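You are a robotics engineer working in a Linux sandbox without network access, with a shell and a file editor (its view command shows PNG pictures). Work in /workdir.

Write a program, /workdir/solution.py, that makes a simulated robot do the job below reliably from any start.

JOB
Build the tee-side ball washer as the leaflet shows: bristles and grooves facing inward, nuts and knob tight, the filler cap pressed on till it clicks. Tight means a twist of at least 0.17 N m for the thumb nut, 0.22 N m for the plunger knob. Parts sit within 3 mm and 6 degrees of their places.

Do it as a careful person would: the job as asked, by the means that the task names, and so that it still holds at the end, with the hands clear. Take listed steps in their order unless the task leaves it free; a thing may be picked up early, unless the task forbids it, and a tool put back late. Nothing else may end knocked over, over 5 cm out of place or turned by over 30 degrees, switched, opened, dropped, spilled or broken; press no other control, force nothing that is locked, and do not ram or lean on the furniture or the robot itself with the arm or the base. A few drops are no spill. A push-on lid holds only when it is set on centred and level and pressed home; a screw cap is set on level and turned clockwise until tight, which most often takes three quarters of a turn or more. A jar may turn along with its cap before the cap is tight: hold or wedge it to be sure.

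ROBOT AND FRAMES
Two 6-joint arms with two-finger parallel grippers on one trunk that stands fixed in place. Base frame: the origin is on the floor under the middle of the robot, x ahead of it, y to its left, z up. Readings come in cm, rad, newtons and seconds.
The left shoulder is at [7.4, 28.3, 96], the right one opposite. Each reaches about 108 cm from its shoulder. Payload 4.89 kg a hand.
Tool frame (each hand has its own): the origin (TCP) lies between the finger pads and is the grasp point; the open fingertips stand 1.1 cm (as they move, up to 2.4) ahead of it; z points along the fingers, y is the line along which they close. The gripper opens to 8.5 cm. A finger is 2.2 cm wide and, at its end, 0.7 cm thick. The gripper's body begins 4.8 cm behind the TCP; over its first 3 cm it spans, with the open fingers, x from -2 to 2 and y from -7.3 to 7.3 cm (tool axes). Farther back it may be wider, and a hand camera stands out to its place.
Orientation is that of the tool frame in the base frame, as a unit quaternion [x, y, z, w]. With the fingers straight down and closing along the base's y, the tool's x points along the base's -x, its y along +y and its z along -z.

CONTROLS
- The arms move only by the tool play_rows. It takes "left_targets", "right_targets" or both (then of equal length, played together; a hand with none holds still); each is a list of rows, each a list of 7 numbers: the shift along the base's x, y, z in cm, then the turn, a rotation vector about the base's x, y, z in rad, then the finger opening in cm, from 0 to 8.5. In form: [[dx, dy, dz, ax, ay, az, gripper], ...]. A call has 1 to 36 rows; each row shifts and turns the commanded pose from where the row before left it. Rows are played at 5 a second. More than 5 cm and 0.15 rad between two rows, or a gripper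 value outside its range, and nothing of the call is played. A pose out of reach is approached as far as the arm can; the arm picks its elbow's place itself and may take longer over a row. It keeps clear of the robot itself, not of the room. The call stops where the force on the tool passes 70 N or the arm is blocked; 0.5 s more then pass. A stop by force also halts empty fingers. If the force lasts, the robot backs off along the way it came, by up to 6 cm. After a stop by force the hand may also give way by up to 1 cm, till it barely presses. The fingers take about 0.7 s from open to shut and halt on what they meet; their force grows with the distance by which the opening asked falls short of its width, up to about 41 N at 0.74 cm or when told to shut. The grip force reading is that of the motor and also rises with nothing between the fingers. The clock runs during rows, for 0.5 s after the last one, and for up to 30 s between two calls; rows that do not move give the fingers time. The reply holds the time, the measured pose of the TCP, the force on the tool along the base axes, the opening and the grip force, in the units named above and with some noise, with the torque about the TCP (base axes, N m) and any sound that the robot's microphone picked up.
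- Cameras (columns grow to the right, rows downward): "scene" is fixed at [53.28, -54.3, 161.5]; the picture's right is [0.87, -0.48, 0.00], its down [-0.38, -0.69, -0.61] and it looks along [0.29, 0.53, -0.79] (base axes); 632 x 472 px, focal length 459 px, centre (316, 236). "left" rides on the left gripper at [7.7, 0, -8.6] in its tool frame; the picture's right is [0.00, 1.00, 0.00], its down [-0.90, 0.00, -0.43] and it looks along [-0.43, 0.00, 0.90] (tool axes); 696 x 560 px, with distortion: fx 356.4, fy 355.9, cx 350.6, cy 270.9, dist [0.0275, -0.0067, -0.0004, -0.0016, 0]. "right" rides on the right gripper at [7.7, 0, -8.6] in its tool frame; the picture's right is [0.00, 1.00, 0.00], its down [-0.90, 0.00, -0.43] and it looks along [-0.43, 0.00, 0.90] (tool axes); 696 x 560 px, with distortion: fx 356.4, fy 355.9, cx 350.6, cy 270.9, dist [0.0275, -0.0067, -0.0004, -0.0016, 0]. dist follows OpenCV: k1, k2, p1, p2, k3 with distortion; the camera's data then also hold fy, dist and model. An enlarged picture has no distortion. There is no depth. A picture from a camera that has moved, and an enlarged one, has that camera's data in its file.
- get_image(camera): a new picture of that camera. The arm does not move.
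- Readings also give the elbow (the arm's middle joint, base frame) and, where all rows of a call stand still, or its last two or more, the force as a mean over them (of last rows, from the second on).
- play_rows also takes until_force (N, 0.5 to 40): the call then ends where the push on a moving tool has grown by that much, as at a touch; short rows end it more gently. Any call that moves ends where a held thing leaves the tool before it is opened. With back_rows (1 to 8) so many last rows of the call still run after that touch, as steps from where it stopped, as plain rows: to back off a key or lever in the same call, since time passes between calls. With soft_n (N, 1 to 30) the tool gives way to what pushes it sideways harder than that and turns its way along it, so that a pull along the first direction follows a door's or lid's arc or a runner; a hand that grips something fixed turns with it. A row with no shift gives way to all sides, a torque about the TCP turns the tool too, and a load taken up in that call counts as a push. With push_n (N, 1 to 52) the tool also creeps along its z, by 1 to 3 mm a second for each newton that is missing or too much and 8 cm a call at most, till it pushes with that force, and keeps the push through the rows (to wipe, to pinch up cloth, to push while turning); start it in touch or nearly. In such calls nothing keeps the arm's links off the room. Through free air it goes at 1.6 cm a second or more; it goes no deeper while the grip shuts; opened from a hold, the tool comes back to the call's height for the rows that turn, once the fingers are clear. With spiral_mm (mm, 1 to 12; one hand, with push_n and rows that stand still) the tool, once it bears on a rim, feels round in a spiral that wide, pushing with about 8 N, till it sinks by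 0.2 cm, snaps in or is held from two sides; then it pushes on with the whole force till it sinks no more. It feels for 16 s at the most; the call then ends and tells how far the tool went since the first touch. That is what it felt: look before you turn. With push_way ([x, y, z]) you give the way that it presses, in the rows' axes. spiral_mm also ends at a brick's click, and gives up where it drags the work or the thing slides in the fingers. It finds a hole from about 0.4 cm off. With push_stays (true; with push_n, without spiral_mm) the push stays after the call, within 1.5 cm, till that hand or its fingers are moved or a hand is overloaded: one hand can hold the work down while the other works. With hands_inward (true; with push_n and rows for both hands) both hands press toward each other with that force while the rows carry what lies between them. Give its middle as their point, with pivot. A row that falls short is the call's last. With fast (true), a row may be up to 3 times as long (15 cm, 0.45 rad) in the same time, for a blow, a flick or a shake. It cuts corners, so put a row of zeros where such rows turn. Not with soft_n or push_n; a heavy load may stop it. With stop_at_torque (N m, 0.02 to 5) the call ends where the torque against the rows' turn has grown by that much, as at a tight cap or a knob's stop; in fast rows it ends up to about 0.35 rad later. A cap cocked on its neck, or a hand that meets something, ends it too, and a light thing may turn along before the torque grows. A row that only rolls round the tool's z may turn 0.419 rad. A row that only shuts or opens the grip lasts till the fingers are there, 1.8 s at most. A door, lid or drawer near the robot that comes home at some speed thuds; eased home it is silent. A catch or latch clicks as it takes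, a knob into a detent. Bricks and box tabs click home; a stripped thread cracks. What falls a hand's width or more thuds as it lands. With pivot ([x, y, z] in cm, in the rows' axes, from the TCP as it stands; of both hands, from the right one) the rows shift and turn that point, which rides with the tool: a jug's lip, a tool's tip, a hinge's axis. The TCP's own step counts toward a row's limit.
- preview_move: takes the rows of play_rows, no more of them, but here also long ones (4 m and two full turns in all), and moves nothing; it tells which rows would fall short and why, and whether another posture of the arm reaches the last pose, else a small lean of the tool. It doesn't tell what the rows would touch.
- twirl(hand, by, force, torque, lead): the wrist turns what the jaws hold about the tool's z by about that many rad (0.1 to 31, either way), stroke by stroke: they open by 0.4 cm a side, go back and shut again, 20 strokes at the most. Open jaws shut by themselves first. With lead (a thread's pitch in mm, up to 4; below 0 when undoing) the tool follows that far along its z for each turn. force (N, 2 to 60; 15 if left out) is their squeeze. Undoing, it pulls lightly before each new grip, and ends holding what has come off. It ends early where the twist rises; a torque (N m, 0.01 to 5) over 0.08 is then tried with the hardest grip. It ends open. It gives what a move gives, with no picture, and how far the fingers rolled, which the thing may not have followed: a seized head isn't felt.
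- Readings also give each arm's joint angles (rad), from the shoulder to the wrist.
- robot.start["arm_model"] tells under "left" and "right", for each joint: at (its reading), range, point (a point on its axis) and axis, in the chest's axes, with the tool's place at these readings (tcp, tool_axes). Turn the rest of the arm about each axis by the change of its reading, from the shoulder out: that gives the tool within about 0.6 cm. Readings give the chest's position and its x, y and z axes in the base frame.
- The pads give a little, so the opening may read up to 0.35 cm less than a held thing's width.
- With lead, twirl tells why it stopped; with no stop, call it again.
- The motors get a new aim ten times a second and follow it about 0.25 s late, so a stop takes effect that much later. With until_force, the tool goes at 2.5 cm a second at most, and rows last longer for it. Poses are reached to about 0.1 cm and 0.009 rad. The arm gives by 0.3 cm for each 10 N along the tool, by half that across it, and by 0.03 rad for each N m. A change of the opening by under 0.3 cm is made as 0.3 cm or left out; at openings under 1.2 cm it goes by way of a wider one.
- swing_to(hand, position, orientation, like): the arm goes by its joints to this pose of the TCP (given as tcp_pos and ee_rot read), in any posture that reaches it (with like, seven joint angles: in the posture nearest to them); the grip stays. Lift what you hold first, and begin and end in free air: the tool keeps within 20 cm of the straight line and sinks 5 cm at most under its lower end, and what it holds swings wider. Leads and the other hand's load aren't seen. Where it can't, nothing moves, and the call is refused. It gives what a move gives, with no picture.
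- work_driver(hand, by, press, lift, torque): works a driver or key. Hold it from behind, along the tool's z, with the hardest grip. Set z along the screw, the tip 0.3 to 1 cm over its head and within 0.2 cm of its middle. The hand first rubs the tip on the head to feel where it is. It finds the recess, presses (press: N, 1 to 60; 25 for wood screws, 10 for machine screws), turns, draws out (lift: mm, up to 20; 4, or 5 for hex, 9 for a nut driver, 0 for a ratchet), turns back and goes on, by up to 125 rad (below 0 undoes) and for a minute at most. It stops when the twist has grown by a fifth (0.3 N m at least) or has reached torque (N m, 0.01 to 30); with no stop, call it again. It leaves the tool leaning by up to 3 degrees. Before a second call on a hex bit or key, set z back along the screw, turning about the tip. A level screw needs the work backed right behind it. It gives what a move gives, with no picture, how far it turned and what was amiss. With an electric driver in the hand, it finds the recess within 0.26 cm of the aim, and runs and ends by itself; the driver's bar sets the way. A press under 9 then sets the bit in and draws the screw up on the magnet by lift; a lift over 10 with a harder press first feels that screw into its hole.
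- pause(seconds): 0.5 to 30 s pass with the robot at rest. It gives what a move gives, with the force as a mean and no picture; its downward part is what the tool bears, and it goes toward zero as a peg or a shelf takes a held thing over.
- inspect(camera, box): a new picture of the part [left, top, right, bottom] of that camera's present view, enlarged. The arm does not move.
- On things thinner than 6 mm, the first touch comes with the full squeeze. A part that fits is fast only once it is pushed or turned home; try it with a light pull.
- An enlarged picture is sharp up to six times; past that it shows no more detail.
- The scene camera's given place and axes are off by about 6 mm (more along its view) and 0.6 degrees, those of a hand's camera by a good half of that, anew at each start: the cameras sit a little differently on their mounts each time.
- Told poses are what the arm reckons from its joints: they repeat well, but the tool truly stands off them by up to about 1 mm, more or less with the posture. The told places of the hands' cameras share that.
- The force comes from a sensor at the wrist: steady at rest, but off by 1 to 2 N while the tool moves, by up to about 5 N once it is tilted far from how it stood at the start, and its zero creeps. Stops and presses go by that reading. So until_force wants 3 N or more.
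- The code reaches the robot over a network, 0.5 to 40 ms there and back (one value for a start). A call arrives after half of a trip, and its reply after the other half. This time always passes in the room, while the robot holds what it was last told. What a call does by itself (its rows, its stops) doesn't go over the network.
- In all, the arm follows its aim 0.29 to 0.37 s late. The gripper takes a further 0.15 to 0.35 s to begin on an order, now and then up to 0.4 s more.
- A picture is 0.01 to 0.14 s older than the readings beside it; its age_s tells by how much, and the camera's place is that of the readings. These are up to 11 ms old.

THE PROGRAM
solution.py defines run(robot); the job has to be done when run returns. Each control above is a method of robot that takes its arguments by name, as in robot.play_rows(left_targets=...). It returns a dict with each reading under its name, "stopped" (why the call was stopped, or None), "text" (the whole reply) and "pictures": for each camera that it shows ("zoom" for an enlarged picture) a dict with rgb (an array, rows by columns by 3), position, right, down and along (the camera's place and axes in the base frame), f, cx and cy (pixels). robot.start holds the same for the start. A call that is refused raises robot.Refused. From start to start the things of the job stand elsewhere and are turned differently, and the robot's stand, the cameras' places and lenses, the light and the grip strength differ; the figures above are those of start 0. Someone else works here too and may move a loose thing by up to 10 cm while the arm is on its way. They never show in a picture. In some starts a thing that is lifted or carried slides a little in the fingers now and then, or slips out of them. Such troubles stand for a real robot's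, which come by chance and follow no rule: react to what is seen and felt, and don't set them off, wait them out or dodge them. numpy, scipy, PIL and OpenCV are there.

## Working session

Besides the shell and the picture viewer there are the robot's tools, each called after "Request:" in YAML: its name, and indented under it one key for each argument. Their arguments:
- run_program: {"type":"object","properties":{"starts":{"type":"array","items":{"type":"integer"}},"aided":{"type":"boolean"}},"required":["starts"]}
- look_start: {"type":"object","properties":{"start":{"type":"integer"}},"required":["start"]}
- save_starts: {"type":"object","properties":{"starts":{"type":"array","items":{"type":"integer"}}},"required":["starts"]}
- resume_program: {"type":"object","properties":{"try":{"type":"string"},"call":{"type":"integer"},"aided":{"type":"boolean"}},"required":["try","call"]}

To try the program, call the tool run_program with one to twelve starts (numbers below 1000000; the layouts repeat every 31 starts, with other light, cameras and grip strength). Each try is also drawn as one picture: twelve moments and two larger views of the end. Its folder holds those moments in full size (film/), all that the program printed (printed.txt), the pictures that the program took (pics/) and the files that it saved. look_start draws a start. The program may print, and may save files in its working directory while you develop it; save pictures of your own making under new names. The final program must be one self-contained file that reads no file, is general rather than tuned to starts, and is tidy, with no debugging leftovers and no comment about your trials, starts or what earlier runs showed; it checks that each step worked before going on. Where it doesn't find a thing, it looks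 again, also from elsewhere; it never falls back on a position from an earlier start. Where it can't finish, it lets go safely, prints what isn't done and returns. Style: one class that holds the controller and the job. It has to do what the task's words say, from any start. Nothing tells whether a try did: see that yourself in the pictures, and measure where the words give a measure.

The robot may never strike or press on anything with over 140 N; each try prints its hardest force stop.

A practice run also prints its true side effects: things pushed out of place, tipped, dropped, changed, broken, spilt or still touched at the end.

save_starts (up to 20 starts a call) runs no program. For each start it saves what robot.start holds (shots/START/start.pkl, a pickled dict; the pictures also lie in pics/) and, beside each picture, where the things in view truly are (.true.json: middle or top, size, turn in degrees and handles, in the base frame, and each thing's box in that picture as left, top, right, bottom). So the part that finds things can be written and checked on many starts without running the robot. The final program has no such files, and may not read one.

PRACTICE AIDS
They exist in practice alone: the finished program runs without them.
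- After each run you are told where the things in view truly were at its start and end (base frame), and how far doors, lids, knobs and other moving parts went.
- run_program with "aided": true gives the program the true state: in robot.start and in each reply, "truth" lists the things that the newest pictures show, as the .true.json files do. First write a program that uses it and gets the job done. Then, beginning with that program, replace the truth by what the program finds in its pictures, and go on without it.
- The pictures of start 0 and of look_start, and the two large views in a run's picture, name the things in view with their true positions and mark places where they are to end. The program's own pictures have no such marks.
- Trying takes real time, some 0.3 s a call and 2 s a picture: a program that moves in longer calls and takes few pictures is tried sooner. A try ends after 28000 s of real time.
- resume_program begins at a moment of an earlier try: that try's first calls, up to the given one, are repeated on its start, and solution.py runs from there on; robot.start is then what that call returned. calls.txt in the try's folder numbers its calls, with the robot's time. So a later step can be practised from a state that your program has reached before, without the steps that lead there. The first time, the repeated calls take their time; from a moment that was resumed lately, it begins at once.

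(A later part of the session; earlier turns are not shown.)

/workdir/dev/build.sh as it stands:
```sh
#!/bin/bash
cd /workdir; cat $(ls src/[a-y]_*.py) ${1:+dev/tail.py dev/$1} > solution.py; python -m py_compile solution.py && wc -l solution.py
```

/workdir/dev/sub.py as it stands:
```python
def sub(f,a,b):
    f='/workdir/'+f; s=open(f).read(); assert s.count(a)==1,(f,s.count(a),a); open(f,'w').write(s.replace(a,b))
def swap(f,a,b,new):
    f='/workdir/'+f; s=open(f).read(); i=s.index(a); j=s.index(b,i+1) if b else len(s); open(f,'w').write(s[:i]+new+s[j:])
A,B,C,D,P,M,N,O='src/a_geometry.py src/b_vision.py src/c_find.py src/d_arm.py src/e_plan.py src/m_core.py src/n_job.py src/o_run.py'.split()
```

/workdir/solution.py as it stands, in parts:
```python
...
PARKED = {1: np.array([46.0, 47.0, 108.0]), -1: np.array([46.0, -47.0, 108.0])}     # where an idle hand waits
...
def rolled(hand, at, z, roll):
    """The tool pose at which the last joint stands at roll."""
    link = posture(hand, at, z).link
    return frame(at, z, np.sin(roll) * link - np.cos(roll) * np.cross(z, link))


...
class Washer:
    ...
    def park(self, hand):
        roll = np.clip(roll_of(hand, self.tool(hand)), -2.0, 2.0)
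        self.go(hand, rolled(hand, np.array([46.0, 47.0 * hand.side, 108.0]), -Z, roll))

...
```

Request:
run_program:
  starts: [1057,1058]
  aided: true

```text
start 1057: the program ran to its end; ended at 883 s after 240 calls; force stops 0; side effects: none; picture: runs/042_start1057/film.png
truly, at the start (base frame, cm): washer tub middle [73.6, 5.6, 81.5], turned 124.0 degrees; brush strip middle [89.9, 37.0, 80.4], turned -122.0 degrees; brush strip middle [87.3, 32.8, 80.4], turned -122.0 degrees; brush strip middle [84.6, 28.5, 80.4], turned -122.0 degrees; brush strip middle [82.0, 24.3, 80.4], turned -122.0 degrees; guide rail middle [83.9, 41.9, 80.4], turned -122.0 degrees; guide rail middle [81.6, 38.1, 80.4], turned -122.0 degrees; ball paddle middle [76.8, 30.5, 82.8], turned -122.0 degrees; lid gasket middle [94.4, -8.4, 74.9], turned 6.0 degrees; washer cover middle [70.5, -14.4, 75.6], turned -78.0 degrees; splash bumper middle [80.4, -46.2, 74.4], turned -116.0 degrees; thumb nut middle [80.4, -13.8, 74.5], turned -6.0 degrees; thumb nut middle [91.1, -45.8, 74.5], turned -116.0 degrees; thumb nut middle [73.7, -37.3, 75.5], turned -156.0 degrees; thumb nut middle [61.9, -27.9, 74.5], turned 106.0 degrees; plunger knob middle [65.8, -39.8, 76.0], turned 59.0 degrees
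truly, at the end (base frame, cm): washer tub middle [73.6, 5.6, 81.5], turned 124.0 degrees; brush strip middle [89.9, 37.0, 80.4], turned -122.0 degrees; brush strip middle [87.3, 32.8, 80.4], turned -122.0 degrees; brush strip middle [84.6, 28.5, 80.4], turned -122.0 degrees; brush strip middle [82.0, 24.3, 80.4], turned -122.0 degrees; guide rail middle [83.9, 41.9, 80.4], turned -122.0 degrees; guide rail middle [81.6, 38.1, 80.4], turned -122.0 degrees; ball paddle middle [76.8, 30.5, 82.8], turned -122.0 degrees; lid gasket middle [94.4, -8.4, 74.9], turned 6.0 degrees; washer cover middle [70.5, -14.4, 75.6], turned -78.0 degrees; splash bumper middle [80.4, -46.2, 74.4], turned -116.0 degrees; thumb nut middle [80.4, -13.8, 74.5], turned -6.0 degrees; thumb nut middle [91.1, -45.8, 74.5], turned -116.0 degrees; thumb nut middle [73.7, -37.3, 75.5], turned -156.0 degrees; plunger knob middle [65.8, -39.8, 76.0], turned 59.0 degrees; filler cap middle [96.3, -35.6, 74.6], turned -80.0 degrees
left 0 [60. 42. 93.] z [-0.24  0.8  -0.55] side 0.77 roll -2.1 own 1.8 idle 71 [0.103, 0.494, 0.0, 1.667, 1.634, 2.457, 2.108] (0.28, 0.004) (0.3, 0.004) None cpu 0.1 dt 11
right 2 [ 85. -15.  90.] z [-0.13  0.94 -0.32] side -0.92 roll 0.7 own 8.2 idle 90 [-0.112, 1.033, 0.0, 0.901, 1.3, 0.405, 0.737] (0.26, 0.007) (0.26, 0.006) None cpu 0.1 dt 12
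right 0 [60. -6. 98.] z [ 0.82 -0.27 -0.5 ] side 0.71 roll -2.6 own 2.2 idle 47 [0.644, 0.501, 0.0, 1.925, 3.196, 2.358, -2.55] (0.32, 0.006) (0.32, 0.006) None cpu 0.8 dt 14
90 poses; worst 0.32

start 1058: the program ran to its end; ended at 998 s after 227 calls; force stops 0; side effects: none; picture: runs/042_start1058/film.png
truly, at the start (base frame, cm): washer tub middle [85.0, 19.5, 81.5], turned 97.0 degrees; brush strip middle [84.4, 51.1, 80.4], turned -85.0 degrees; brush strip middle [84.9, 46.1, 80.4], turned -85.0 degrees; brush strip middle [85.4, 41.1, 80.4], turned -85.0 degrees; brush strip middle [85.8, 36.2, 80.4], turned -85.0 degrees; guide rail middle [76.7, 51.4, 80.4], turned -85.0 degrees; guide rail middle [77.1, 46.9, 80.4], turned -85.0 degrees; ball paddle middle [78.0, 37.9, 82.8], turned -85.0 degrees; lid gasket middle [92.5, -3.1, 74.9], turned 0.0 degrees; washer cover middle [68.6, 4.4, 75.6], turned -170.0 degrees; splash bumper middle [79.5, -7.4, 74.4], turned 178.0 degrees; thumb nut middle [71.5, -14.2, 75.5], turned 5.0 degrees; thumb nut middle [78.7, -33.6, 74.5], turned 4.0 degrees; thumb nut middle [71.9, 20.2, 74.5], turned -83.0 degrees; thumb nut middle [63.1, -32.0, 74.5], turned -118.0 degrees; plunger knob middle [88.6, -15.8, 77.0], turned -54.0 degrees
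truly, at the end (base frame, cm): washer tub middle [85.0, 19.5, 81.5], turned 97.0 degrees; brush strip middle [84.4, 51.1, 80.4], turned -85.0 degrees; brush strip middle [84.9, 46.1, 80.4], turned -85.0 degrees; brush strip middle [85.4, 41.1, 80.4], turned -85.0 degrees; brush strip middle [85.8, 36.2, 80.4], turned -85.0 degrees; guide rail middle [76.7, 51.4, 80.4], turned -85.0 degrees; guide rail middle [77.1, 46.9, 80.4], turned -85.0 degrees; ball paddle middle [78.0, 37.9, 82.8], turned -85.0 degrees; lid gasket middle [92.5, -3.1, 74.9], turned 0.0 degrees; washer cover middle [68.6, 4.4, 75.6], turned -170.0 degrees; splash bumper middle [79.5, -7.4, 74.4], turned 178.0 degrees; thumb nut middle [71.5, -14.2, 75.5], turned 5.0 degrees; thumb nut middle [78.7, -33.6, 74.5], turned 4.0 degrees; thumb nut middle [71.9, 20.2, 74.5], turned -83.0 degrees; thumb nut middle [63.1, -32.0, 74.5], turned -118.0 degrees; plunger knob middle [88.6, -15.8, 77.0], turned -54.0 degrees
right 3 [ 98. -35.  82.] z [ 0.7  -0.56 -0.44] side 0.62 roll -2.8 own 3.5 idle 75 [0.087, 1.264, 0.0, 0.986, 3.232, 2.239, -2.758] (0.31, 0.004) (0.31, 0.004) None cpu 0.4 dt 44
90 poses; worst 0.31
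```

```bash
cd /workdir; python - <<'EOF'
import sys; sys.path.insert(0,'dev')
from sub import *
sub(M,"rolled(hand, np.array([46.0, 47.0 * hand.side, 108.0]), -Z, roll)","rolled(hand, PARKED[hand.side], -Z, roll)")
EOF
dev/build.sh; awk 'length>120' solution.py; cp solution.py dev/solution_043.py; python -m pyflakes solution.py 2>&1 | head
```

```text
2101 solution.py
python3.13: No module named pyflakes
```

Request:
run_program:
  starts: [1056,1087,1092,1095,1098,1115,1107,1104,1102,1086,1108,1111]

```text
start 1056: the program ran to its end; ended at 2008 s after 574 calls; force stops 0; side effects: none; picture: runs/043_start1056/film.png
truly, at the start (base frame, cm): washer tub middle [88.1, 13.6, 81.5], turned 15.0 degrees; brush strip middle [79.0, 43.6, 80.4], turned -91.0 degrees; brush strip middle [78.9, 38.6, 80.4], turned -91.0 degrees; brush strip middle [78.8, 33.6, 80.4], turned -91.0 degrees; brush strip middle [78.7, 28.6, 80.4], turned -91.0 degrees; guide rail middle [71.4, 44.7, 80.4], turned -91.0 degrees; guide rail middle [71.3, 40.2, 80.4], turned -91.0 degrees; ball paddle middle [71.1, 31.2, 82.8], turned -91.0 degrees; lid gasket middle [95.7, -9.8, 75.4], turned -95.0 degrees; washer cover middle [74.8, -7.3, 75.6], turned -139.0 degrees; splash bumper middle [86.8, -23.9, 75.4], turned 164.0 degrees; thumb nut middle [73.4, 19.2, 74.5], turned 52.0 degrees; thumb nut middle [67.6, -38.4, 74.5], turned 29.0 degrees; thumb nut middle [71.0, -26.3, 75.5], turned 141.0 degrees; thumb nut middle [94.8, -30.5, 75.1], turned -127.0 degrees; plunger knob middle [101.7, 7.1, 76.0], turned 12.0 degrees
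truly, at the end (base frame, cm): washer tub middle [75.1, 1.9, 81.5], turned 14.0 degrees; brush strip middle [74.4, -0.7, 81.2], turned -166.0 degrees; brush strip middle [77.0, -0.1, 81.2], turned -166.0 degrees; brush strip middle [73.2, 3.8, 81.2], turned 14.0 degrees; brush strip middle [75.8, 4.4, 81.2], turned 14.0 degrees; guide rail middle [71.8, 1.1, 81.2], turned -166.0 degrees; guide rail middle [78.4, 2.7, 81.2], turned 15.0 degrees; ball paddle middle [75.2, 1.9, 83.6], turned 15.0 degrees; lid gasket middle [75.1, 1.9, 86.0], turned 15.0 degrees; washer cover middle [75.2, 2.0, 87.8], turned 14.0 degrees; splash bumper middle [75.1, 1.9, 89.9], turned -167.0 degrees; thumb nut middle [70.7, -3.6, 88.3], turned 11.0 degrees; thumb nut middle [78.3, 7.2, 88.3], turned 35.0 degrees; thumb nut middle [69.8, 5.0, 88.3], turned 156.0 degrees; thumb nut middle [81.7, -0.8, 88.3], turned -103.0 degrees; plunger knob middle [75.2, 1.9, 92.4], turned 2.0 degrees
The ball washer is built.

start 1087: the program ran to its end; ended at 1985 s after 568 calls; force stops 0; side effects: none; picture: runs/043_start1087/film.png
truly, at the start (base frame, cm): washer tub middle [88.1, 13.6, 81.5], turned 15.0 degrees; brush strip middle [79.0, 43.6, 80.4], turned -91.0 degrees; brush strip middle [78.9, 38.6, 80.4], turned -91.0 degrees; brush strip middle [78.8, 33.6, 80.4], turned -91.0 degrees; brush strip middle [78.7, 28.6, 80.4], turned -91.0 degrees; guide rail middle [71.4, 44.7, 80.4], turned -91.0 degrees; guide rail middle [71.3, 40.2, 80.4], turned -91.0 degrees; ball paddle middle [71.1, 31.2, 82.8], turned -91.0 degrees; lid gasket middle [95.7, -9.8, 75.4], turned -95.0 degrees; washer cover middle [74.8, -7.3, 75.6], turned -139.0 degrees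; splash bumper middle [86.8, -23.9, 75.4], turned 164.0 degrees; thumb nut middle [73.4, 19.2, 74.5], turned 52.0 degrees; thumb nut middle [67.6, -38.4, 74.5], turned 29.0 degrees; thumb nut middle [71.0, -26.3, 75.5], turned 141.0 degrees; thumb nut middle [94.8, -30.5, 75.1], turned -127.0 degrees; plunger knob middle [101.7, 7.1, 76.0], turned 12.0 degrees
truly, at the end (base frame, cm): washer tub middle [75.1, 1.7, 81.5], turned 13.0 degrees; brush strip middle [74.3, -0.9, 81.2], turned -167.0 degrees; brush strip middle [76.9, -0.3, 81.2], turned -167.0 degrees; brush strip middle [73.2, 3.6, 81.2], turned 13.0 degrees; brush strip middle [75.8, 4.2, 81.2], turned 13.0 degrees; guide rail middle [71.7, 0.8, 81.2], turned -167.0 degrees; guide rail middle [78.4, 2.4, 81.2], turned 13.0 degrees; ball paddle middle [75.0, 1.6, 83.6], turned 15.0 degrees; lid gasket middle [75.1, 1.6, 86.0], turned 13.0 degrees; washer cover middle [75.0, 1.7, 87.8], turned 13.0 degrees; splash bumper middle [74.9, 1.6, 89.9], turned -168.0 degrees; thumb nut middle [69.8, 5.0, 88.3], turned 17.0 degrees; thumb nut middle [78.4, 6.9, 88.3], turned 38.0 degrees; thumb nut middle [70.5, -3.7, 88.3], turned 146.0 degrees; thumb nut middle [81.6, -1.1, 88.3], turned -130.0 degrees; plunger knob middle [75.0, 1.6, 92.4], turned -29.0 degrees
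The ball washer is built.

start 1092: the program ran to its end; ended at 1890 s after 572 calls; force stops 0; side effects: none; picture: runs/043_start1092/film.png
truly, at the start (base frame, cm): washer tub middle [73.7, 13.2, 81.5], turned 78.0 degrees; brush strip middle [88.8, 46.7, 80.4], turned -114.0 degrees; brush strip middle [86.7, 42.1, 80.4], turned -114.0 degrees; brush strip middle [84.7, 37.6, 80.4], turned -114.0 degrees; brush strip middle [82.6, 33.0, 80.4], turned -114.0 degrees; guide rail middle [82.2, 50.8, 80.4], turned -114.0 degrees; guide rail middle [80.4, 46.7, 80.4], turned -114.0 degrees; ball paddle middle [76.7, 38.5, 82.8], turned -114.0 degrees; lid gasket middle [90.0, 16.0, 74.2], turned -100.0 degrees; washer cover middle [65.6, -4.0, 75.6], turned -172.0 degrees; splash bumper middle [69.2, -15.3, 75.4], turned -21.0 degrees; thumb nut middle [84.0, -34.8, 74.5], turned -98.0 degrees; thumb nut middle [93.0, -13.1, 75.0], turned -30.0 degrees; thumb nut middle [99.0, -24.2, 74.5], turned 101.0 degrees; thumb nut middle [80.5, -19.1, 75.5], turned -39.0 degrees; plunger knob middle [70.6, -34.0, 76.0], turned -61.0 degrees
truly, at the end (base frame, cm): washer tub middle [68.7, 7.7, 81.5], turned 93.0 degrees; brush strip middle [71.1, 6.4, 81.2], turned -87.0 degrees; brush strip middle [70.9, 9.1, 81.2], turned -87.0 degrees; brush strip middle [66.5, 6.2, 81.2], turned 93.0 degrees; brush strip middle [66.4, 8.8, 81.2], turned 93.0 degrees; guide rail middle [68.9, 4.3, 81.2], turned -86.0 degrees; guide rail middle [68.5, 11.1, 81.2], turned 92.0 degrees; ball paddle middle [68.7, 7.7, 83.6], turned 94.0 degrees; lid gasket middle [68.7, 7.6, 86.0], turned 93.0 degrees; washer cover middle [68.7, 7.7, 87.8], turned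 93.0 degrees; splash bumper middle [68.7, 7.8, 89.9], turned -88.0 degrees; thumb nut middle [73.2, 2.2, 88.3], turned -108.0 degrees; thumb nut middle [72.6, 13.6, 88.3], turned -34.0 degrees; thumb nut middle [64.5, 3.0, 88.3], turned 117.0 degrees; thumb nut middle [64.1, 11.8, 88.3], turned -18.0 degrees; plunger knob middle [68.7, 7.7, 92.4], turned -39.0 degrees
The ball washer is built.

start 1095: the program ran to its end; ended at 2083 s after 626 calls; force stops 0; side effects: none; picture: runs/043_start1095/film.png
truly, at the start (base frame, cm): washer tub middle [76.1, 16.5, 81.5], turned -80.0 degrees; brush strip middle [77.6, 48.8, 80.4], turned -92.0 degrees; brush strip middle [77.4, 43.8, 80.4], turned -92.0 degrees; brush strip middle [77.1, 38.8, 80.4], turned -92.0 degrees; brush strip middle [76.9, 33.8, 80.4], turned -92.0 degrees; guide rail middle [70.0, 50.1, 80.4], turned -92.0 degrees; guide rail middle [69.8, 45.6, 80.4], turned -92.0 degrees; ball paddle middle [69.4, 36.6, 82.8], turned -92.0 degrees; lid gasket middle [95.0, -6.4, 74.9], turned 25.0 degrees; washer cover middle [67.8, -5.8, 75.6], turned -98.0 degrees; splash bumper middle [77.1, -28.7, 75.3], turned -42.0 degrees; thumb nut middle [86.1, -18.2, 75.5], turned 8.0 degrees; thumb nut middle [61.9, -26.3, 74.5], turned -179.0 degrees; thumb nut middle [93.1, 12.1, 74.5], turned 174.0 degrees; thumb nut middle [104.2, -17.9, 74.5], turned 3.0 degrees; plunger knob middle [73.5, -37.0, 76.0], turned -112.0 degrees
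truly, at the end (base frame, cm): washer tub middle [68.7, 7.9, 81.5], turned -59.0 degrees; brush strip middle [66.1, 7.8, 81.2], turned 121.0 degrees; brush strip middle [67.5, 5.5, 81.2], turned 121.0 degrees; brush strip middle [70.1, 10.2, 81.2], turned -59.0 degrees; brush strip middle [71.4, 8.0, 81.2], turned -59.0 degrees; guide rail middle [66.9, 10.7, 81.2], turned 121.0 degrees; guide rail middle [70.6, 5.0, 81.2], turned -60.0 degrees; ball paddle middle [68.8, 7.8, 83.6], turned -57.0 degrees; lid gasket middle [68.8, 7.9, 86.0], turned -58.0 degrees; washer cover middle [68.7, 7.9, 87.8], turned -59.0 degrees; splash bumper middle [68.7, 7.8, 89.9], turned 123.0 degrees; thumb nut middle [62.2, 10.6, 88.3], turned 25.0 degrees; thumb nut middle [74.8, 6.4, 88.3], turned -161.0 degrees; thumb nut middle [70.2, 13.9, 88.3], turned -171.0 degrees; thumb nut middle [68.1, 0.8, 88.3], turned 54.0 degrees; plunger knob middle [68.7, 7.8, 92.4], turned -99.0 degrees
Trouble: the cover does not sit well in the hand
Trouble: stopped in row 11 (right hand): the held thing left the tool; the commanded pose is now the measured one
The ball washer is built.

start 1098: the program ran to its end; ended at 1920 s after 566 calls; force stops 0; side effects: none; picture: runs/043_start1098/film.png
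truly, at the start (base frame, cm): washer tub middle [90.6, 5.6, 81.5], turned 142.0 degrees; brush strip middle [86.6, 40.8, 80.4], turned -105.0 degrees; brush strip middle [85.4, 35.9, 80.4], turned -105.0 degrees; brush strip middle [84.1, 31.1, 80.4], turned -105.0 degrees; brush strip middle [82.9, 26.3, 80.4], turned -105.0 degrees; guide rail middle [79.5, 43.7, 80.4], turned -105.0 degrees; guide rail middle [78.3, 39.3, 80.4], turned -105.0 degrees; ball paddle middle [76.1, 30.6, 82.8], turned -105.0 degrees; lid gasket middle [88.4, -14.0, 75.4], turned -79.0 degrees; washer cover middle [71.9, -3.0, 75.6], turned 69.0 degrees; splash bumper middle [85.6, -43.8, 74.4], turned 64.0 degrees; thumb nut middle [91.4, -27.7, 75.5], turned 38.0 degrees; thumb nut middle [61.0, -35.1, 74.5], turned -101.0 degrees; thumb nut middle [63.2, -40.4, 74.5], turned 110.0 degrees; thumb nut middle [100.7, -35.0, 74.5], turned -41.0 degrees; plunger knob middle [63.4, -17.5, 76.0], turned 38.0 degrees
truly, at the end (base frame, cm): washer tub middle [73.0, 2.0, 81.5], turned 124.0 degrees; brush strip middle [75.7, 2.2, 81.2], turned -56.0 degrees; brush strip middle [74.2, 4.3, 81.2], turned -56.0 degrees; brush strip middle [71.8, -0.4, 81.2], turned 124.0 degrees; brush strip middle [70.4, 1.7, 81.2], turned 124.0 degrees; guide rail middle [74.9, -0.9, 81.2], turned -56.0 degrees; guide rail middle [71.1, 4.7, 81.2], turned 124.0 degrees; ball paddle middle [73.0, 1.9, 83.6], turned -54.0 degrees; lid gasket middle [73.0, 2.0, 86.0], turned 124.0 degrees; washer cover middle [72.9, 2.0, 87.8], turned 124.0 degrees; splash bumper middle [72.9, 1.9, 89.9], turned 125.0 degrees; thumb nut middle [71.9, -4.2, 88.3], turned 35.0 degrees; thumb nut middle [79.7, -0.4,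 88.3], turned -64.0 degrees; thumb nut middle [66.9, 3.1, 88.3], turned 115.0 degrees; thumb nut middle [73.3, 9.0, 88.3], turned -71.0 degrees; plunger knob middle [73.0, 1.9, 92.4], turned -5.0 degrees
Trouble: the thumb nut is not where it was
The ball washer is built.

start 1115: the program ran to its end; ended at 2120 s after 654 calls; force stops 0; side effects: none; picture: runs/043_start1115/film.png
truly, at the start (base frame, cm): washer tub middle [88.9, 6.8, 81.5], turned -145.0 degrees; brush strip middle [89.2, 42.4, 80.4], turned -81.0 degrees; brush strip middle [90.0, 37.5, 80.4], turned -81.0 degrees; brush strip middle [90.8, 32.6, 80.4], turned -81.0 degrees; brush strip middle [91.6, 27.6, 80.4], turned -81.0 degrees; guide rail middle [81.5, 42.2, 80.4], turned -81.0 degrees; guide rail middle [82.2, 37.8, 80.4], turned -81.0 degrees; ball paddle middle [83.7, 28.9, 82.8], turned -81.0 degrees; lid gasket middle [85.8, -12.9, 75.4], turned -79.0 degrees; washer cover middle [68.0, -5.9, 75.6], turned 26.0 degrees; splash bumper middle [61.4, -34.6, 74.4], turned 130.0 degrees; thumb nut middle [105.2, -36.6, 74.5], turned -128.0 degrees; thumb nut middle [80.5, -42.1, 74.5], turned 145.0 degrees; thumb nut middle [83.5, -31.3, 75.5], turned 125.0 degrees; thumb nut middle [88.9, -40.4, 74.5], turned -161.0 degrees; plunger knob middle [97.2, -13.3, 76.0], turned -17.0 degrees
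truly, at the end (base frame, cm): washer tub middle [73.1, 4.3, 81.5], turned -127.0 degrees; brush strip middle [72.0, 6.8, 81.2], turned 53.0 degrees; brush strip middle [70.4, 4.6, 81.2], turned 53.0 degrees; brush strip middle [75.8, 4.0, 81.2], turned -127.0 degrees; brush strip middle [74.2, 1.9, 81.2], turned -127.0 degrees; guide rail middle [75.2, 7.0, 81.2], turned 52.0 degrees; guide rail middle [71.1, 1.6, 81.2], turned -126.0 degrees; ball paddle middle [73.1, 4.4, 83.6], turned 53.0 degrees; lid gasket middle [73.2, 4.2, 86.0], turned -128.0 degrees; washer cover middle [73.2, 4.3, 87.8], turned -127.0 degrees; splash bumper middle [73.2, 4.5, 89.9], turned -129.0 degrees; thumb nut middle [66.3, 2.3, 88.3], turned -106.0 degrees; thumb nut middle [73.2, 11.4, 88.3], turned 124.0 degrees; thumb nut middle [74.0, -1.9, 88.3], turned 145.0 degrees; thumb nut middle [79.3, 5.2, 88.3], turned -106.0 degrees; plunger knob middle [73.1, 4.4, 92.4], turned -33.0 degrees
Trouble: stopped in row 4 (left hand): the held thing left the tool; the commanded pose is now the measured one
The ball washer is built.

start 1107: the program ran to its end; ended at 1819 s after 545 calls; force stops 0; side effects: none; picture: runs/043_start1107/film.png
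truly, at the start (base frame, cm): washer tub middle [86.7, 0.8, 81.5], turned 155.0 degrees; brush strip middle [83.3, 33.2, 80.4], turned -114.0 degrees; brush strip middle [81.3, 28.7, 80.4], turned -114.0 degrees; brush strip middle [79.3, 24.1, 80.4], turned -114.0 degrees; brush strip middle [77.2, 19.5, 80.4], turned -114.0 degrees; guide rail middle [76.8, 37.3, 80.4], turned -114.0 degrees; guide rail middle [74.9, 33.2, 80.4], turned -114.0 degrees; ball paddle middle [71.2, 25.0, 82.8], turned -114.0 degrees; lid gasket middle [95.7, -17.9, 75.4], turned 31.0 degrees; washer cover middle [79.7, -19.5, 75.6], turned -88.0 degrees; splash bumper middle [89.6, -48.7, 74.4], turned -153.0 degrees; thumb nut middle [64.8, -32.0, 74.5], turned 174.0 degrees; thumb nut middle [72.6, -7.6, 74.5], turned -49.0 degrees; thumb nut middle [72.8, -31.7, 75.5], turned 18.0 degrees; thumb nut middle [69.7, -18.9, 74.5], turned 61.0 degrees; plunger knob middle [79.1, -52.1, 76.0], turned -2.0 degrees
truly, at the end (base frame, cm): washer tub middle [76.7, 2.7, 81.5], turned 147.0 degrees; brush strip middle [79.1, 3.9, 81.2], turned -33.0 degrees; brush strip middle [76.7, 5.4, 81.2], turned -33.0 degrees; brush strip middle [76.6, 0.0, 81.2], turned 147.0 degrees; brush strip middle [74.3, 1.5, 81.2], turned 147.0 degrees; guide rail middle [79.6, 0.9, 81.2], turned -33.0 degrees; guide rail middle [73.8, 4.5, 81.2], turned 146.0 degrees; ball paddle middle [76.7, 2.6, 83.6], turned 148.0 degrees; lid gasket middle [76.7, 2.7, 86.0], turned 147.0 degrees; washer cover middle [76.7, 2.6, 87.8], turned 148.0 degrees; splash bumper middle [76.7, 2.6, 89.9], turned 149.0 degrees; thumb nut middle [78.0, -3.4, 88.3], turned 177.0 degrees; thumb nut middle [74.1, 9.3, 88.3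], turned -59.0 degrees; thumb nut middle [83.7, 3.2, 88.3], turned 36.0 degrees; thumb nut middle [70.6, 1.4, 88.3], turned 84.0 degrees; plunger knob middle [76.8, 2.7, 92.4], turned 18.0 degrees
The ball washer is built.

start 1104: the program ran to its end; ended at 1904 s after 556 calls; force stops 0; side effects: none; picture: runs/043_start1104/film.png
truly, at the start (base frame, cm): washer tub middle [83.2, 8.4, 81.5], turned -50.0 degrees; brush strip middle [78.7, 40.4, 80.4], turned -99.0 degrees; brush strip middle [77.9, 35.4, 80.4], turned -99.0 degrees; brush strip middle [77.1, 30.5, 80.4], turned -99.0 degrees; brush strip middle [76.3, 25.5, 80.4], turned -99.0 degrees; guide rail middle [71.3, 42.6, 80.4], turned -99.0 degrees; guide rail middle [70.6, 38.1, 80.4], turned -99.0 degrees; ball paddle middle [69.1, 29.2, 82.8], turned -99.0 degrees; lid gasket middle [91.4, -12.8, 75.4], turned 154.0 degrees; washer cover middle [65.2, 1.5, 75.6], turned 98.0 degrees; splash bumper middle [74.6, -15.6, 74.4], turned 22.0 degrees; thumb nut middle [66.9, -15.2, 74.5], turned -95.0 degrees; thumb nut middle [83.7, -23.7, 74.5], turned -72.0 degrees; thumb nut middle [76.4, -8.0, 74.5], turned -93.0 degrees; thumb nut middle [108.8, -17.2, 74.5], turned 94.0 degrees; plunger knob middle [72.8, -30.7, 77.0], turned -173.0 degrees
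truly, at the end (base frame, cm): washer tub middle [71.1, 4.3, 81.5], turned -50.0 degrees; brush strip middle [68.4, 3.9, 81.2], turned 130.0 degrees; brush strip middle [70.1, 1.8, 81.2], turned 130.0 degrees; brush strip middle [72.0, 6.8, 81.2], turned -50.0 degrees; brush strip middle [73.8, 4.7, 81.2], turned -50.0 degrees; guide rail middle [68.9, 6.9, 81.2], turned 130.0 degrees; guide rail middle [73.3, 1.8, 81.2], turned -51.0 degrees; ball paddle middle [71.0, 4.4, 83.6], turned -48.0 degrees; lid gasket middle [71.2, 4.4, 86.0], turned -50.0 degrees; washer cover middle [71.1, 4.4, 87.8], turned -50.0 degrees; splash bumper middle [71.1, 4.5, 89.9], turned -48.0 degrees; thumb nut middle [77.3, 3.8, 88.3], turned -86.0 degrees; thumb nut middle [64.2, 6.0, 88.3], turned 4.0 degrees; thumb nut middle [71.6, 10.5, 88.3], turned -131.0 degrees; thumb nut middle [71.5, -2.8, 88.3], turned 76.0 degrees; plunger knob middle [71.0, 4.4, 92.4], turned -165.0 degrees
The ball washer is built.

start 1102: the program ran to its end; ended at 1815 s after 514 calls; force stops 0; side effects: none; picture: runs/043_start1102/film.png
truly, at the start (base frame, cm): washer tub middle [72.3, 9.8, 81.5], turned -9.0 degrees; brush strip middle [82.2, 40.8, 80.4], turned -129.0 degrees; brush strip middle [79.1, 36.9, 80.4], turned -129.0 degrees; brush strip middle [76.0, 33.0, 80.4], turned -129.0 degrees; brush strip middle [72.9, 29.1, 80.4], turned -129.0 degrees; guide rail middle [76.9, 46.4, 80.4], turned -129.0 degrees; guide rail middle [74.0, 42.9, 80.4], turned -129.0 degrees; ball paddle middle [68.4, 35.8, 82.8], turned -129.0 degrees; lid gasket middle [85.3, -14.9, 75.2], turned 71.0 degrees; washer cover middle [68.5, -6.6, 75.6], turned -14.0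 degrees; splash bumper middle [76.2, -44.0, 74.4], turned -39.0 degrees; thumb nut middle [72.1, -17.6, 74.5], turned -146.0 degrees; thumb nut middle [70.9, -25.6, 75.5], turned 21.0 degrees; thumb nut middle [62.3, -19.7, 74.5], turned -9.0 degrees; thumb nut middle [87.3, -41.0, 74.5], turned 18.0 degrees; plunger knob middle [87.1, -29.3, 77.0], turned 1.0 degrees
truly, at the end (base frame, cm): washer tub middle [70.5, 4.5, 81.5], turned -9.0 degrees; brush strip middle [68.8, 2.4, 81.2], turned 171.0 degrees; brush strip middle [71.5, 1.9, 81.2], turned 171.0 degrees; brush strip middle [69.5, 7.0, 81.2], turned -9.0 degrees; brush strip middle [72.2, 6.5, 81.2], turned -9.0 degrees; guide rail middle [67.1, 5.1, 81.2], turned 171.0 degrees; guide rail middle [73.8, 4.0, 81.2], turned -10.0 degrees; ball paddle middle [70.4, 4.5, 83.6], turned 172.0 degrees; lid gasket middle [70.4, 4.5, 86.0], turned -9.0 degrees; washer cover middle [70.5, 4.6, 87.8], turned -9.0 degrees; splash bumper middle [70.4, 4.5, 89.9], turned -8.0 degrees; thumb nut middle [66.8, 9.5, 88.3], turned -108.0 degrees; thumb nut middle [64.2, 1.2, 88.3], turned 30.0 degrees; thumb nut middle [75.5, 8.1, 88.3], turned -1.0 degrees; thumb nut middle [75.4, -0.6, 88.3], turned 30.0 degrees; plunger knob middle [70.4, 4.5, 92.4], turned 11.0 degrees
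The ball washer is built.

start 1086: the program ran to its end; ended at 2103 s after 543 calls; force stops 0; side effects: none; picture: runs/043_start1086/film.png
truly, at the start (base frame, cm): washer tub middle [71.4, 12.2, 81.5], turned 133.0 degrees; brush strip middle [78.9, 47.8, 80.4], turned -56.0 degrees; brush strip middle [81.6, 43.7, 80.4], turned -56.0 degrees; brush strip middle [84.4, 39.5, 80.4], turned -56.0 degrees; brush strip middle [87.2, 35.4, 80.4], turned -56.0 degrees; guide rail middle [71.9, 44.4, 80.4], turned -56.0 degrees; guide rail middle [74.4, 40.7, 80.4], turned -56.0 degrees; ball paddle middle [79.4, 33.2, 82.8], turned -56.0 degrees; lid gasket middle [84.1, -16.2, 75.3], turned -96.0 degrees; washer cover middle [66.2, -9.3, 75.6], turned -94.0 degrees; splash bumper middle [100.4, -30.9, 74.4], turned 101.0 degrees; thumb nut middle [70.0, -36.4, 74.5], turned 9.0 degrees; thumb nut middle [63.7, -19.2, 74.5], turned 0.0 degrees; thumb nut middle [76.2, -37.8, 74.5], turned 58.0 degrees; thumb nut middle [87.9, -26.3, 75.5], turned 177.0 degrees; plunger knob middle [88.6, -31.0, 77.0], turned 87.0 degrees
truly, at the end (base frame, cm): washer tub middle [69.5, 5.8, 81.5], turned 146.0 degrees; brush strip middle [71.9, 6.9, 81.2], turned -34.0 degrees; brush strip middle [69.6, 8.4, 81.2], turned -34.0 degrees; brush strip middle [69.3, 3.1, 81.2], turned 146.0 degrees; brush strip middle [67.1, 4.6, 81.2], turned 146.0 degrees; guide rail middle [72.3, 3.8, 81.2], turned -33.0 degrees; guide rail middle [66.6, 7.7, 81.2], turned 147.0 degrees; ball paddle middle [69.5, 5.7, 83.6], turned -33.0 degrees; lid gasket middle [69.5, 5.7, 86.0], turned 146.0 degrees; washer cover middle [69.4, 5.7, 87.8], turned 146.0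 degrees; splash bumper middle [69.5, 5.7, 89.9], turned 147.0 degrees; thumb nut middle [70.6, -0.3, 88.3], turned 83.0 degrees; thumb nut middle [76.5, 6.0, 88.3], turned 19.0 degrees; thumb nut middle [67.1, 12.4, 88.3], turned 85.0 degrees; thumb nut middle [63.4, 4.6, 88.3], turned 122.0 degrees; plunger knob middle [69.5, 5.7, 92.4], turned 106.0 degrees
The ball washer is built.

start 1108: the program ran to its end; ended at 1900 s after 569 calls; force stops 0; side effects: none; picture: runs/043_start1108/film.png
truly, at the start (base frame, cm): washer tub middle [89.8, 5.4, 81.5], turned 54.0 degrees; brush strip middle [91.1, 35.1, 80.4], turned -130.0 degrees; brush strip middle [87.9, 31.2, 80.4], turned -130.0 degrees; brush strip middle [84.7, 27.4, 80.4], turned -130.0 degrees; brush strip middle [81.5, 23.5, 80.4], turned -130.0 degrees; guide rail middle [85.8, 40.8, 80.4], turned -130.0 degrees; guide rail middle [82.9, 37.3, 80.4], turned -130.0 degrees; ball paddle middle [77.2, 30.4, 82.8], turned -130.0 degrees; lid gasket middle [86.2, -14.4, 75.4], turned -86.0 degrees; washer cover middle [68.7, -0.6, 75.6], turned -114.0 degrees; splash bumper middle [73.1, -14.6, 74.4], turned -122.0 degrees; thumb nut middle [75.1, -45.8, 74.5], turned 171.0 degrees; thumb nut middle [70.0, -43.2, 74.5], turned 111.0 degrees; thumb nut middle [83.2, -43.6, 74.5], turned -73.0 degrees; thumb nut middle [81.2, -33.5, 75.5], turned 121.0 degrees; plunger knob middle [95.8, -37.6, 76.0], turned 102.0 degrees
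truly, at the end (base frame, cm): washer tub middle [72.4, 3.4, 81.5], turned 56.0 degrees; brush strip middle [73.6, 0.9, 81.2], turned -124.0 degrees; guide rail middle [70.6, 0.6, 81.2], turned -124.0 degrees; guide rail middle [74.4, 6.2, 81.2], turned 56.0 degrees; ball paddle middle [72.5, 3.4, 83.6], turned -123.0 degrees; lid gasket middle [72.4, 3.4, 86.0], turned 56.0 degrees; washer cover middle [72.4, 3.5, 87.8], turned 56.0 degrees; splash bumper middle [72.5, 3.5, 89.9], turned -126.0 degrees; thumb nut middle [66.3, 2.2, 88.3], turned 178.0 degrees; thumb nut middle [72.7, -3.7, 88.3], turned 121.0 degrees; thumb nut middle [79.1, 5.8, 88.3], turned -62.0 degrees; thumb nut middle [71.2, 9.5, 88.3], turned 93.0 degrees; plunger knob middle [72.4, 3.5, 92.4], turned 77.0 degrees; filler cap middle [75.3, 1.5, 88.5], turned -180.0 degrees
Trouble: stopped in row 24 (left hand): the held thing left the tool; the commanded pose is now the measured one
The ball washer is built.

start 1111: the program ran to its end; ended at 2551 s after 714 calls; force stops 0; side effects: none; picture: runs/043_start1111/film.png
truly, at the start (base frame, cm): washer tub middle [85.7, 10.8, 81.5], turned 3.0 degrees; brush strip middle [84.6, 37.3, 80.4], turned -90.0 degrees; brush strip middle [84.6, 32.3, 80.4], turned -90.0 degrees; brush strip middle [84.6, 27.3, 80.4], turned -90.0 degrees; brush strip middle [84.6, 22.3, 80.4], turned -90.0 degrees; guide rail middle [77.0, 38.4, 80.4], turned -90.0 degrees; guide rail middle [77.0, 33.9, 80.4], turned -90.0 degrees; ball paddle middle [76.9, 24.9, 82.8], turned -90.0 degrees; lid gasket middle [90.3, -5.8, 74.9], turned -25.0 degrees; washer cover middle [69.2, -12.1, 75.6], turned -169.0 degrees; splash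 bumper middle [64.6, -23.2, 75.2], turned -171.0 degrees; thumb nut middle [72.0, 4.0, 74.5], turned -141.0 degrees; thumb nut middle [60.9, -30.3, 74.5], turned 123.0 degrees; thumb nut middle [86.7, -34.4, 75.5], turned 5.0 degrees; thumb nut middle [97.6, -20.6, 74.5], turned -94.0 degrees; plunger knob middle [101.2, -34.4, 76.0], turned 64.0 degrees
truly, at the end (base frame, cm): washer tub middle [70.2, 6.5, 81.5], turned -19.0 degrees; brush strip middle [70.7, 3.9, 81.2], turned 161.0 degrees; brush strip middle [69.6, 9.1, 81.2], turned -19.0 degrees; brush strip middle [72.3, 8.2, 81.2], turned -19.0 degrees; brush strip middle [68.2, 4.7, 81.2], turned 161.0 degrees; guide rail middle [67.0, 7.5, 81.2], turned 161.0 degrees; guide rail middle [73.5, 5.4, 81.2], turned -20.0 degrees; ball paddle middle [70.3, 6.4, 83.6], turned -17.0 degrees; lid gasket middle [70.1, 6.4, 86.0], turned -19.0 degrees; washer cover middle [70.3, 6.4, 87.8], turned -19.0 degrees; splash bumper middle [70.2, 6.4, 89.9], turned 163.0 degrees; thumb nut middle [67.5, 12.1, 88.3], turned -164.0 degrees; thumb nut middle [75.8, 9.2, 88.3], turned 139.0 degrees; thumb nut middle [63.4, 4.4, 88.3], turned 22.0 degrees; thumb nut middle [74.2, 0.6, 88.3], turned -100.0 degrees; plunger knob middle [70.2, 6.4, 92.4], turned 19.0 degrees
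Trouble: stopped in row 16 (left hand): the held thing left the tool; the commanded pose is now the measured one
Trouble: no grip is found for the brush strip
The ball washer is built.
```

```bash
cd /workdir; cat dev/ends.py dev/seq.py dev/w2.py; python dev/ends.py 'runs/043*'; python dev/seq.py 'runs/043*'
```

```text
exec(open('/workdir/dev/lib.py').read())
ims=[]
for d in sorted(glob.glob(sys.argv[1])):
    f=sorted(glob.glob(f'{d}/pics/*_zoom.png'),key=lambda f:int(f.split('/')[-1].split('_')[0]))[-1]
    ims.append(cv2.putText(cv2.imread(f),d.split('start')[-1],(5,40),0,1.3,(0,255,255),3))
mont(ims,4,'/tmp/m.png',0.55)
import sys,re,glob
for d in sorted(glob.glob(sys.argv[1])):
    L=[l.split() for l in open(d+'/calls.txt') if l[0].isdigit()]
    s=''.join(l[3][0] for l in L)
    print(d,[ (m.start()+1,L[m.start()][1]) for m in re.finditer('piipii',s)], open(d+'/printed.txt').read().replace('\n',' | ')[:200])
from lib import *
ims=[]
for spec in sys.argv[1:]:
    s,a,b=spec.split(':'); run=glob.glob(f'/workdir/runs/*{s}')[-1] if '_' not in s else '/workdir/runs/'+s
    calls=[int(l.split()[0]) for l in open(f'{run}/calls.txt') if l.split()[-1]=='inspect']
    for n in [c for c in calls if int(a)<=c<=int(b)]:
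        p=loadpic(picfile(run,n)); im=p['rgb'][:,:,::-1].copy()
        im=cv2.resize(im,(260,208),interpolation=cv2.INTER_AREA); cv2.putText(im,s[-4:]+' '+str(n),(3,16),0,.55,(0,255,255),2); ims.append(im)
mont(ims,7,'/tmp/m.png'); print(len(ims))
runs/043_start1056 [(1, '2.7')] The ball washer is built. | 
runs/043_start1086 [(1, '2.2')] The ball washer is built. | 
runs/043_start1087 [(1, '2.1')] The ball washer is built. | 
runs/043_start1092 [(1, '2.4')] The ball washer is built. | 
runs/043_start1095 [(1, '2.2'), (237, '541.9'), (458, '1459.1')] Trouble: the cover does not sit well in the hand | Trouble: stopped in row 11 (right hand): the held thing left the tool; the commanded pose is now the measured one | The ball washer is built. | 
runs/043_start1098 [(1, '2.2'), (307, '829.9')] Trouble: the thumb nut is not where it was | The ball washer is built. | 
runs/043_start1102 [(1, '2.5')] The ball washer is built. | 
runs/043_start1104 [(1, '2.7')] The ball washer is built. | 
runs/043_start1107 [(1, '2.4')] The ball washer is built. | 
runs/043_start1108 [(1, '3.0'), (49, '130.1')] Trouble: stopped in row 24 (left hand): the held thing left the tool; the commanded pose is now the measured one | The ball washer is built. | 
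runs/043_start1111 [(1, '2.5'), (80, '198.3'), (177, '598.1'), (628, '2203.3')] Trouble: stopped in row 16 (left hand): the held thing left the tool; the commanded pose is now the measured one | Trouble: no grip is found for the brush strip | The ball washer is built. | 
runs/043_start1115 [(1, '2.2'), (253, '553.7')] Trouble: stopped in row 4 (left hand): the held thing left the tool; the commanded pose is now the measured one | The ball washer is built. | 
```

View /tmp/m.png

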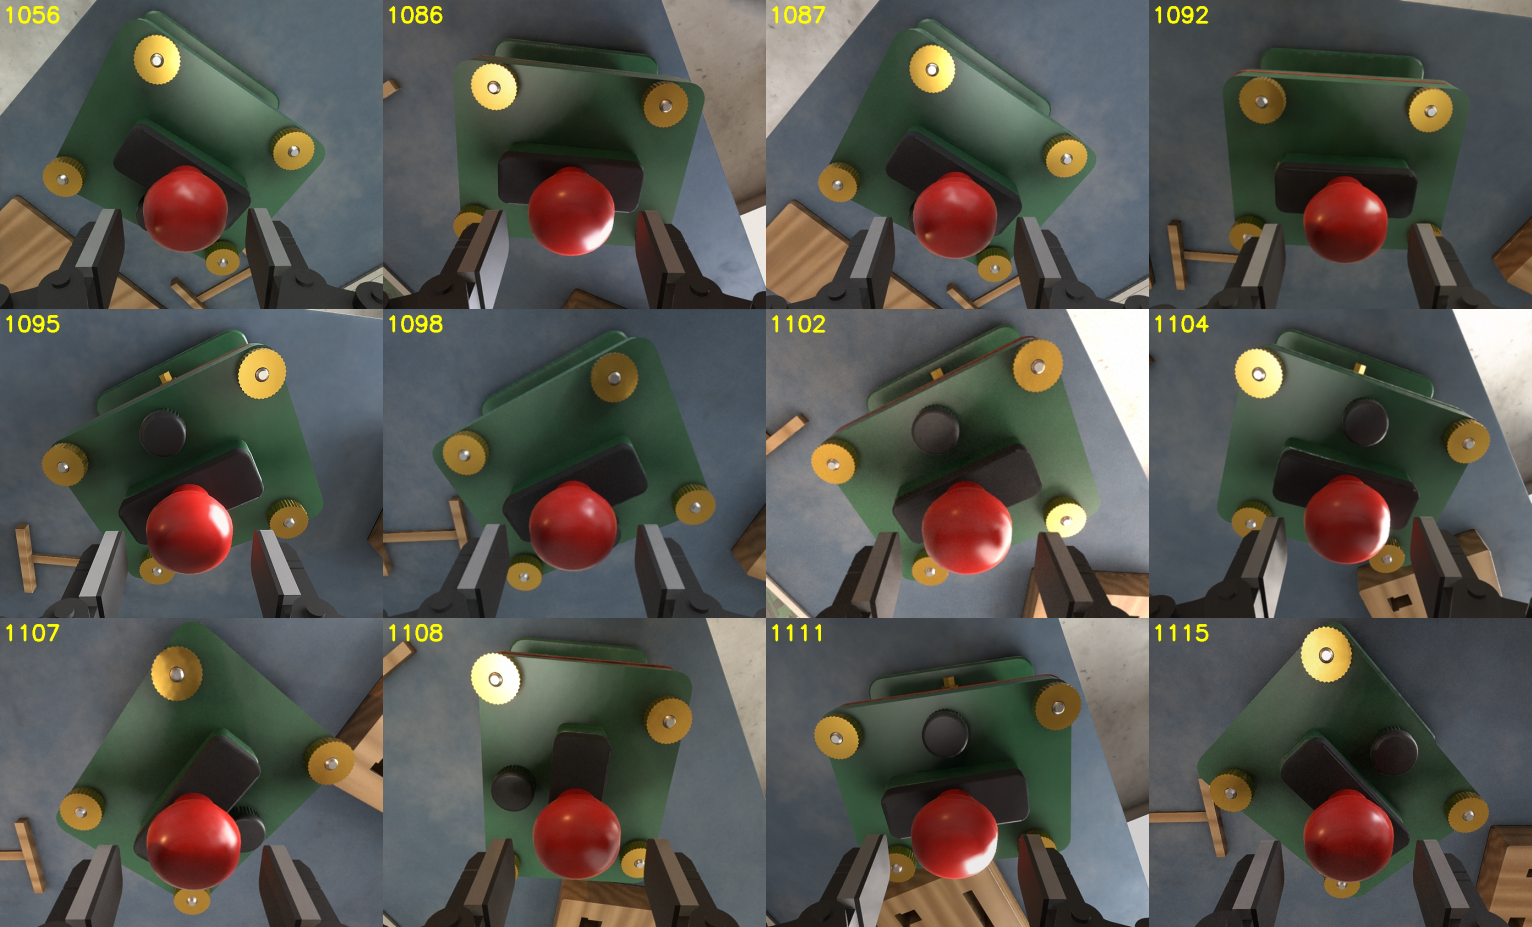

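```bash
cd /workdir/dev; python w2.py 043_start1111:76:215
```

```text
47
```

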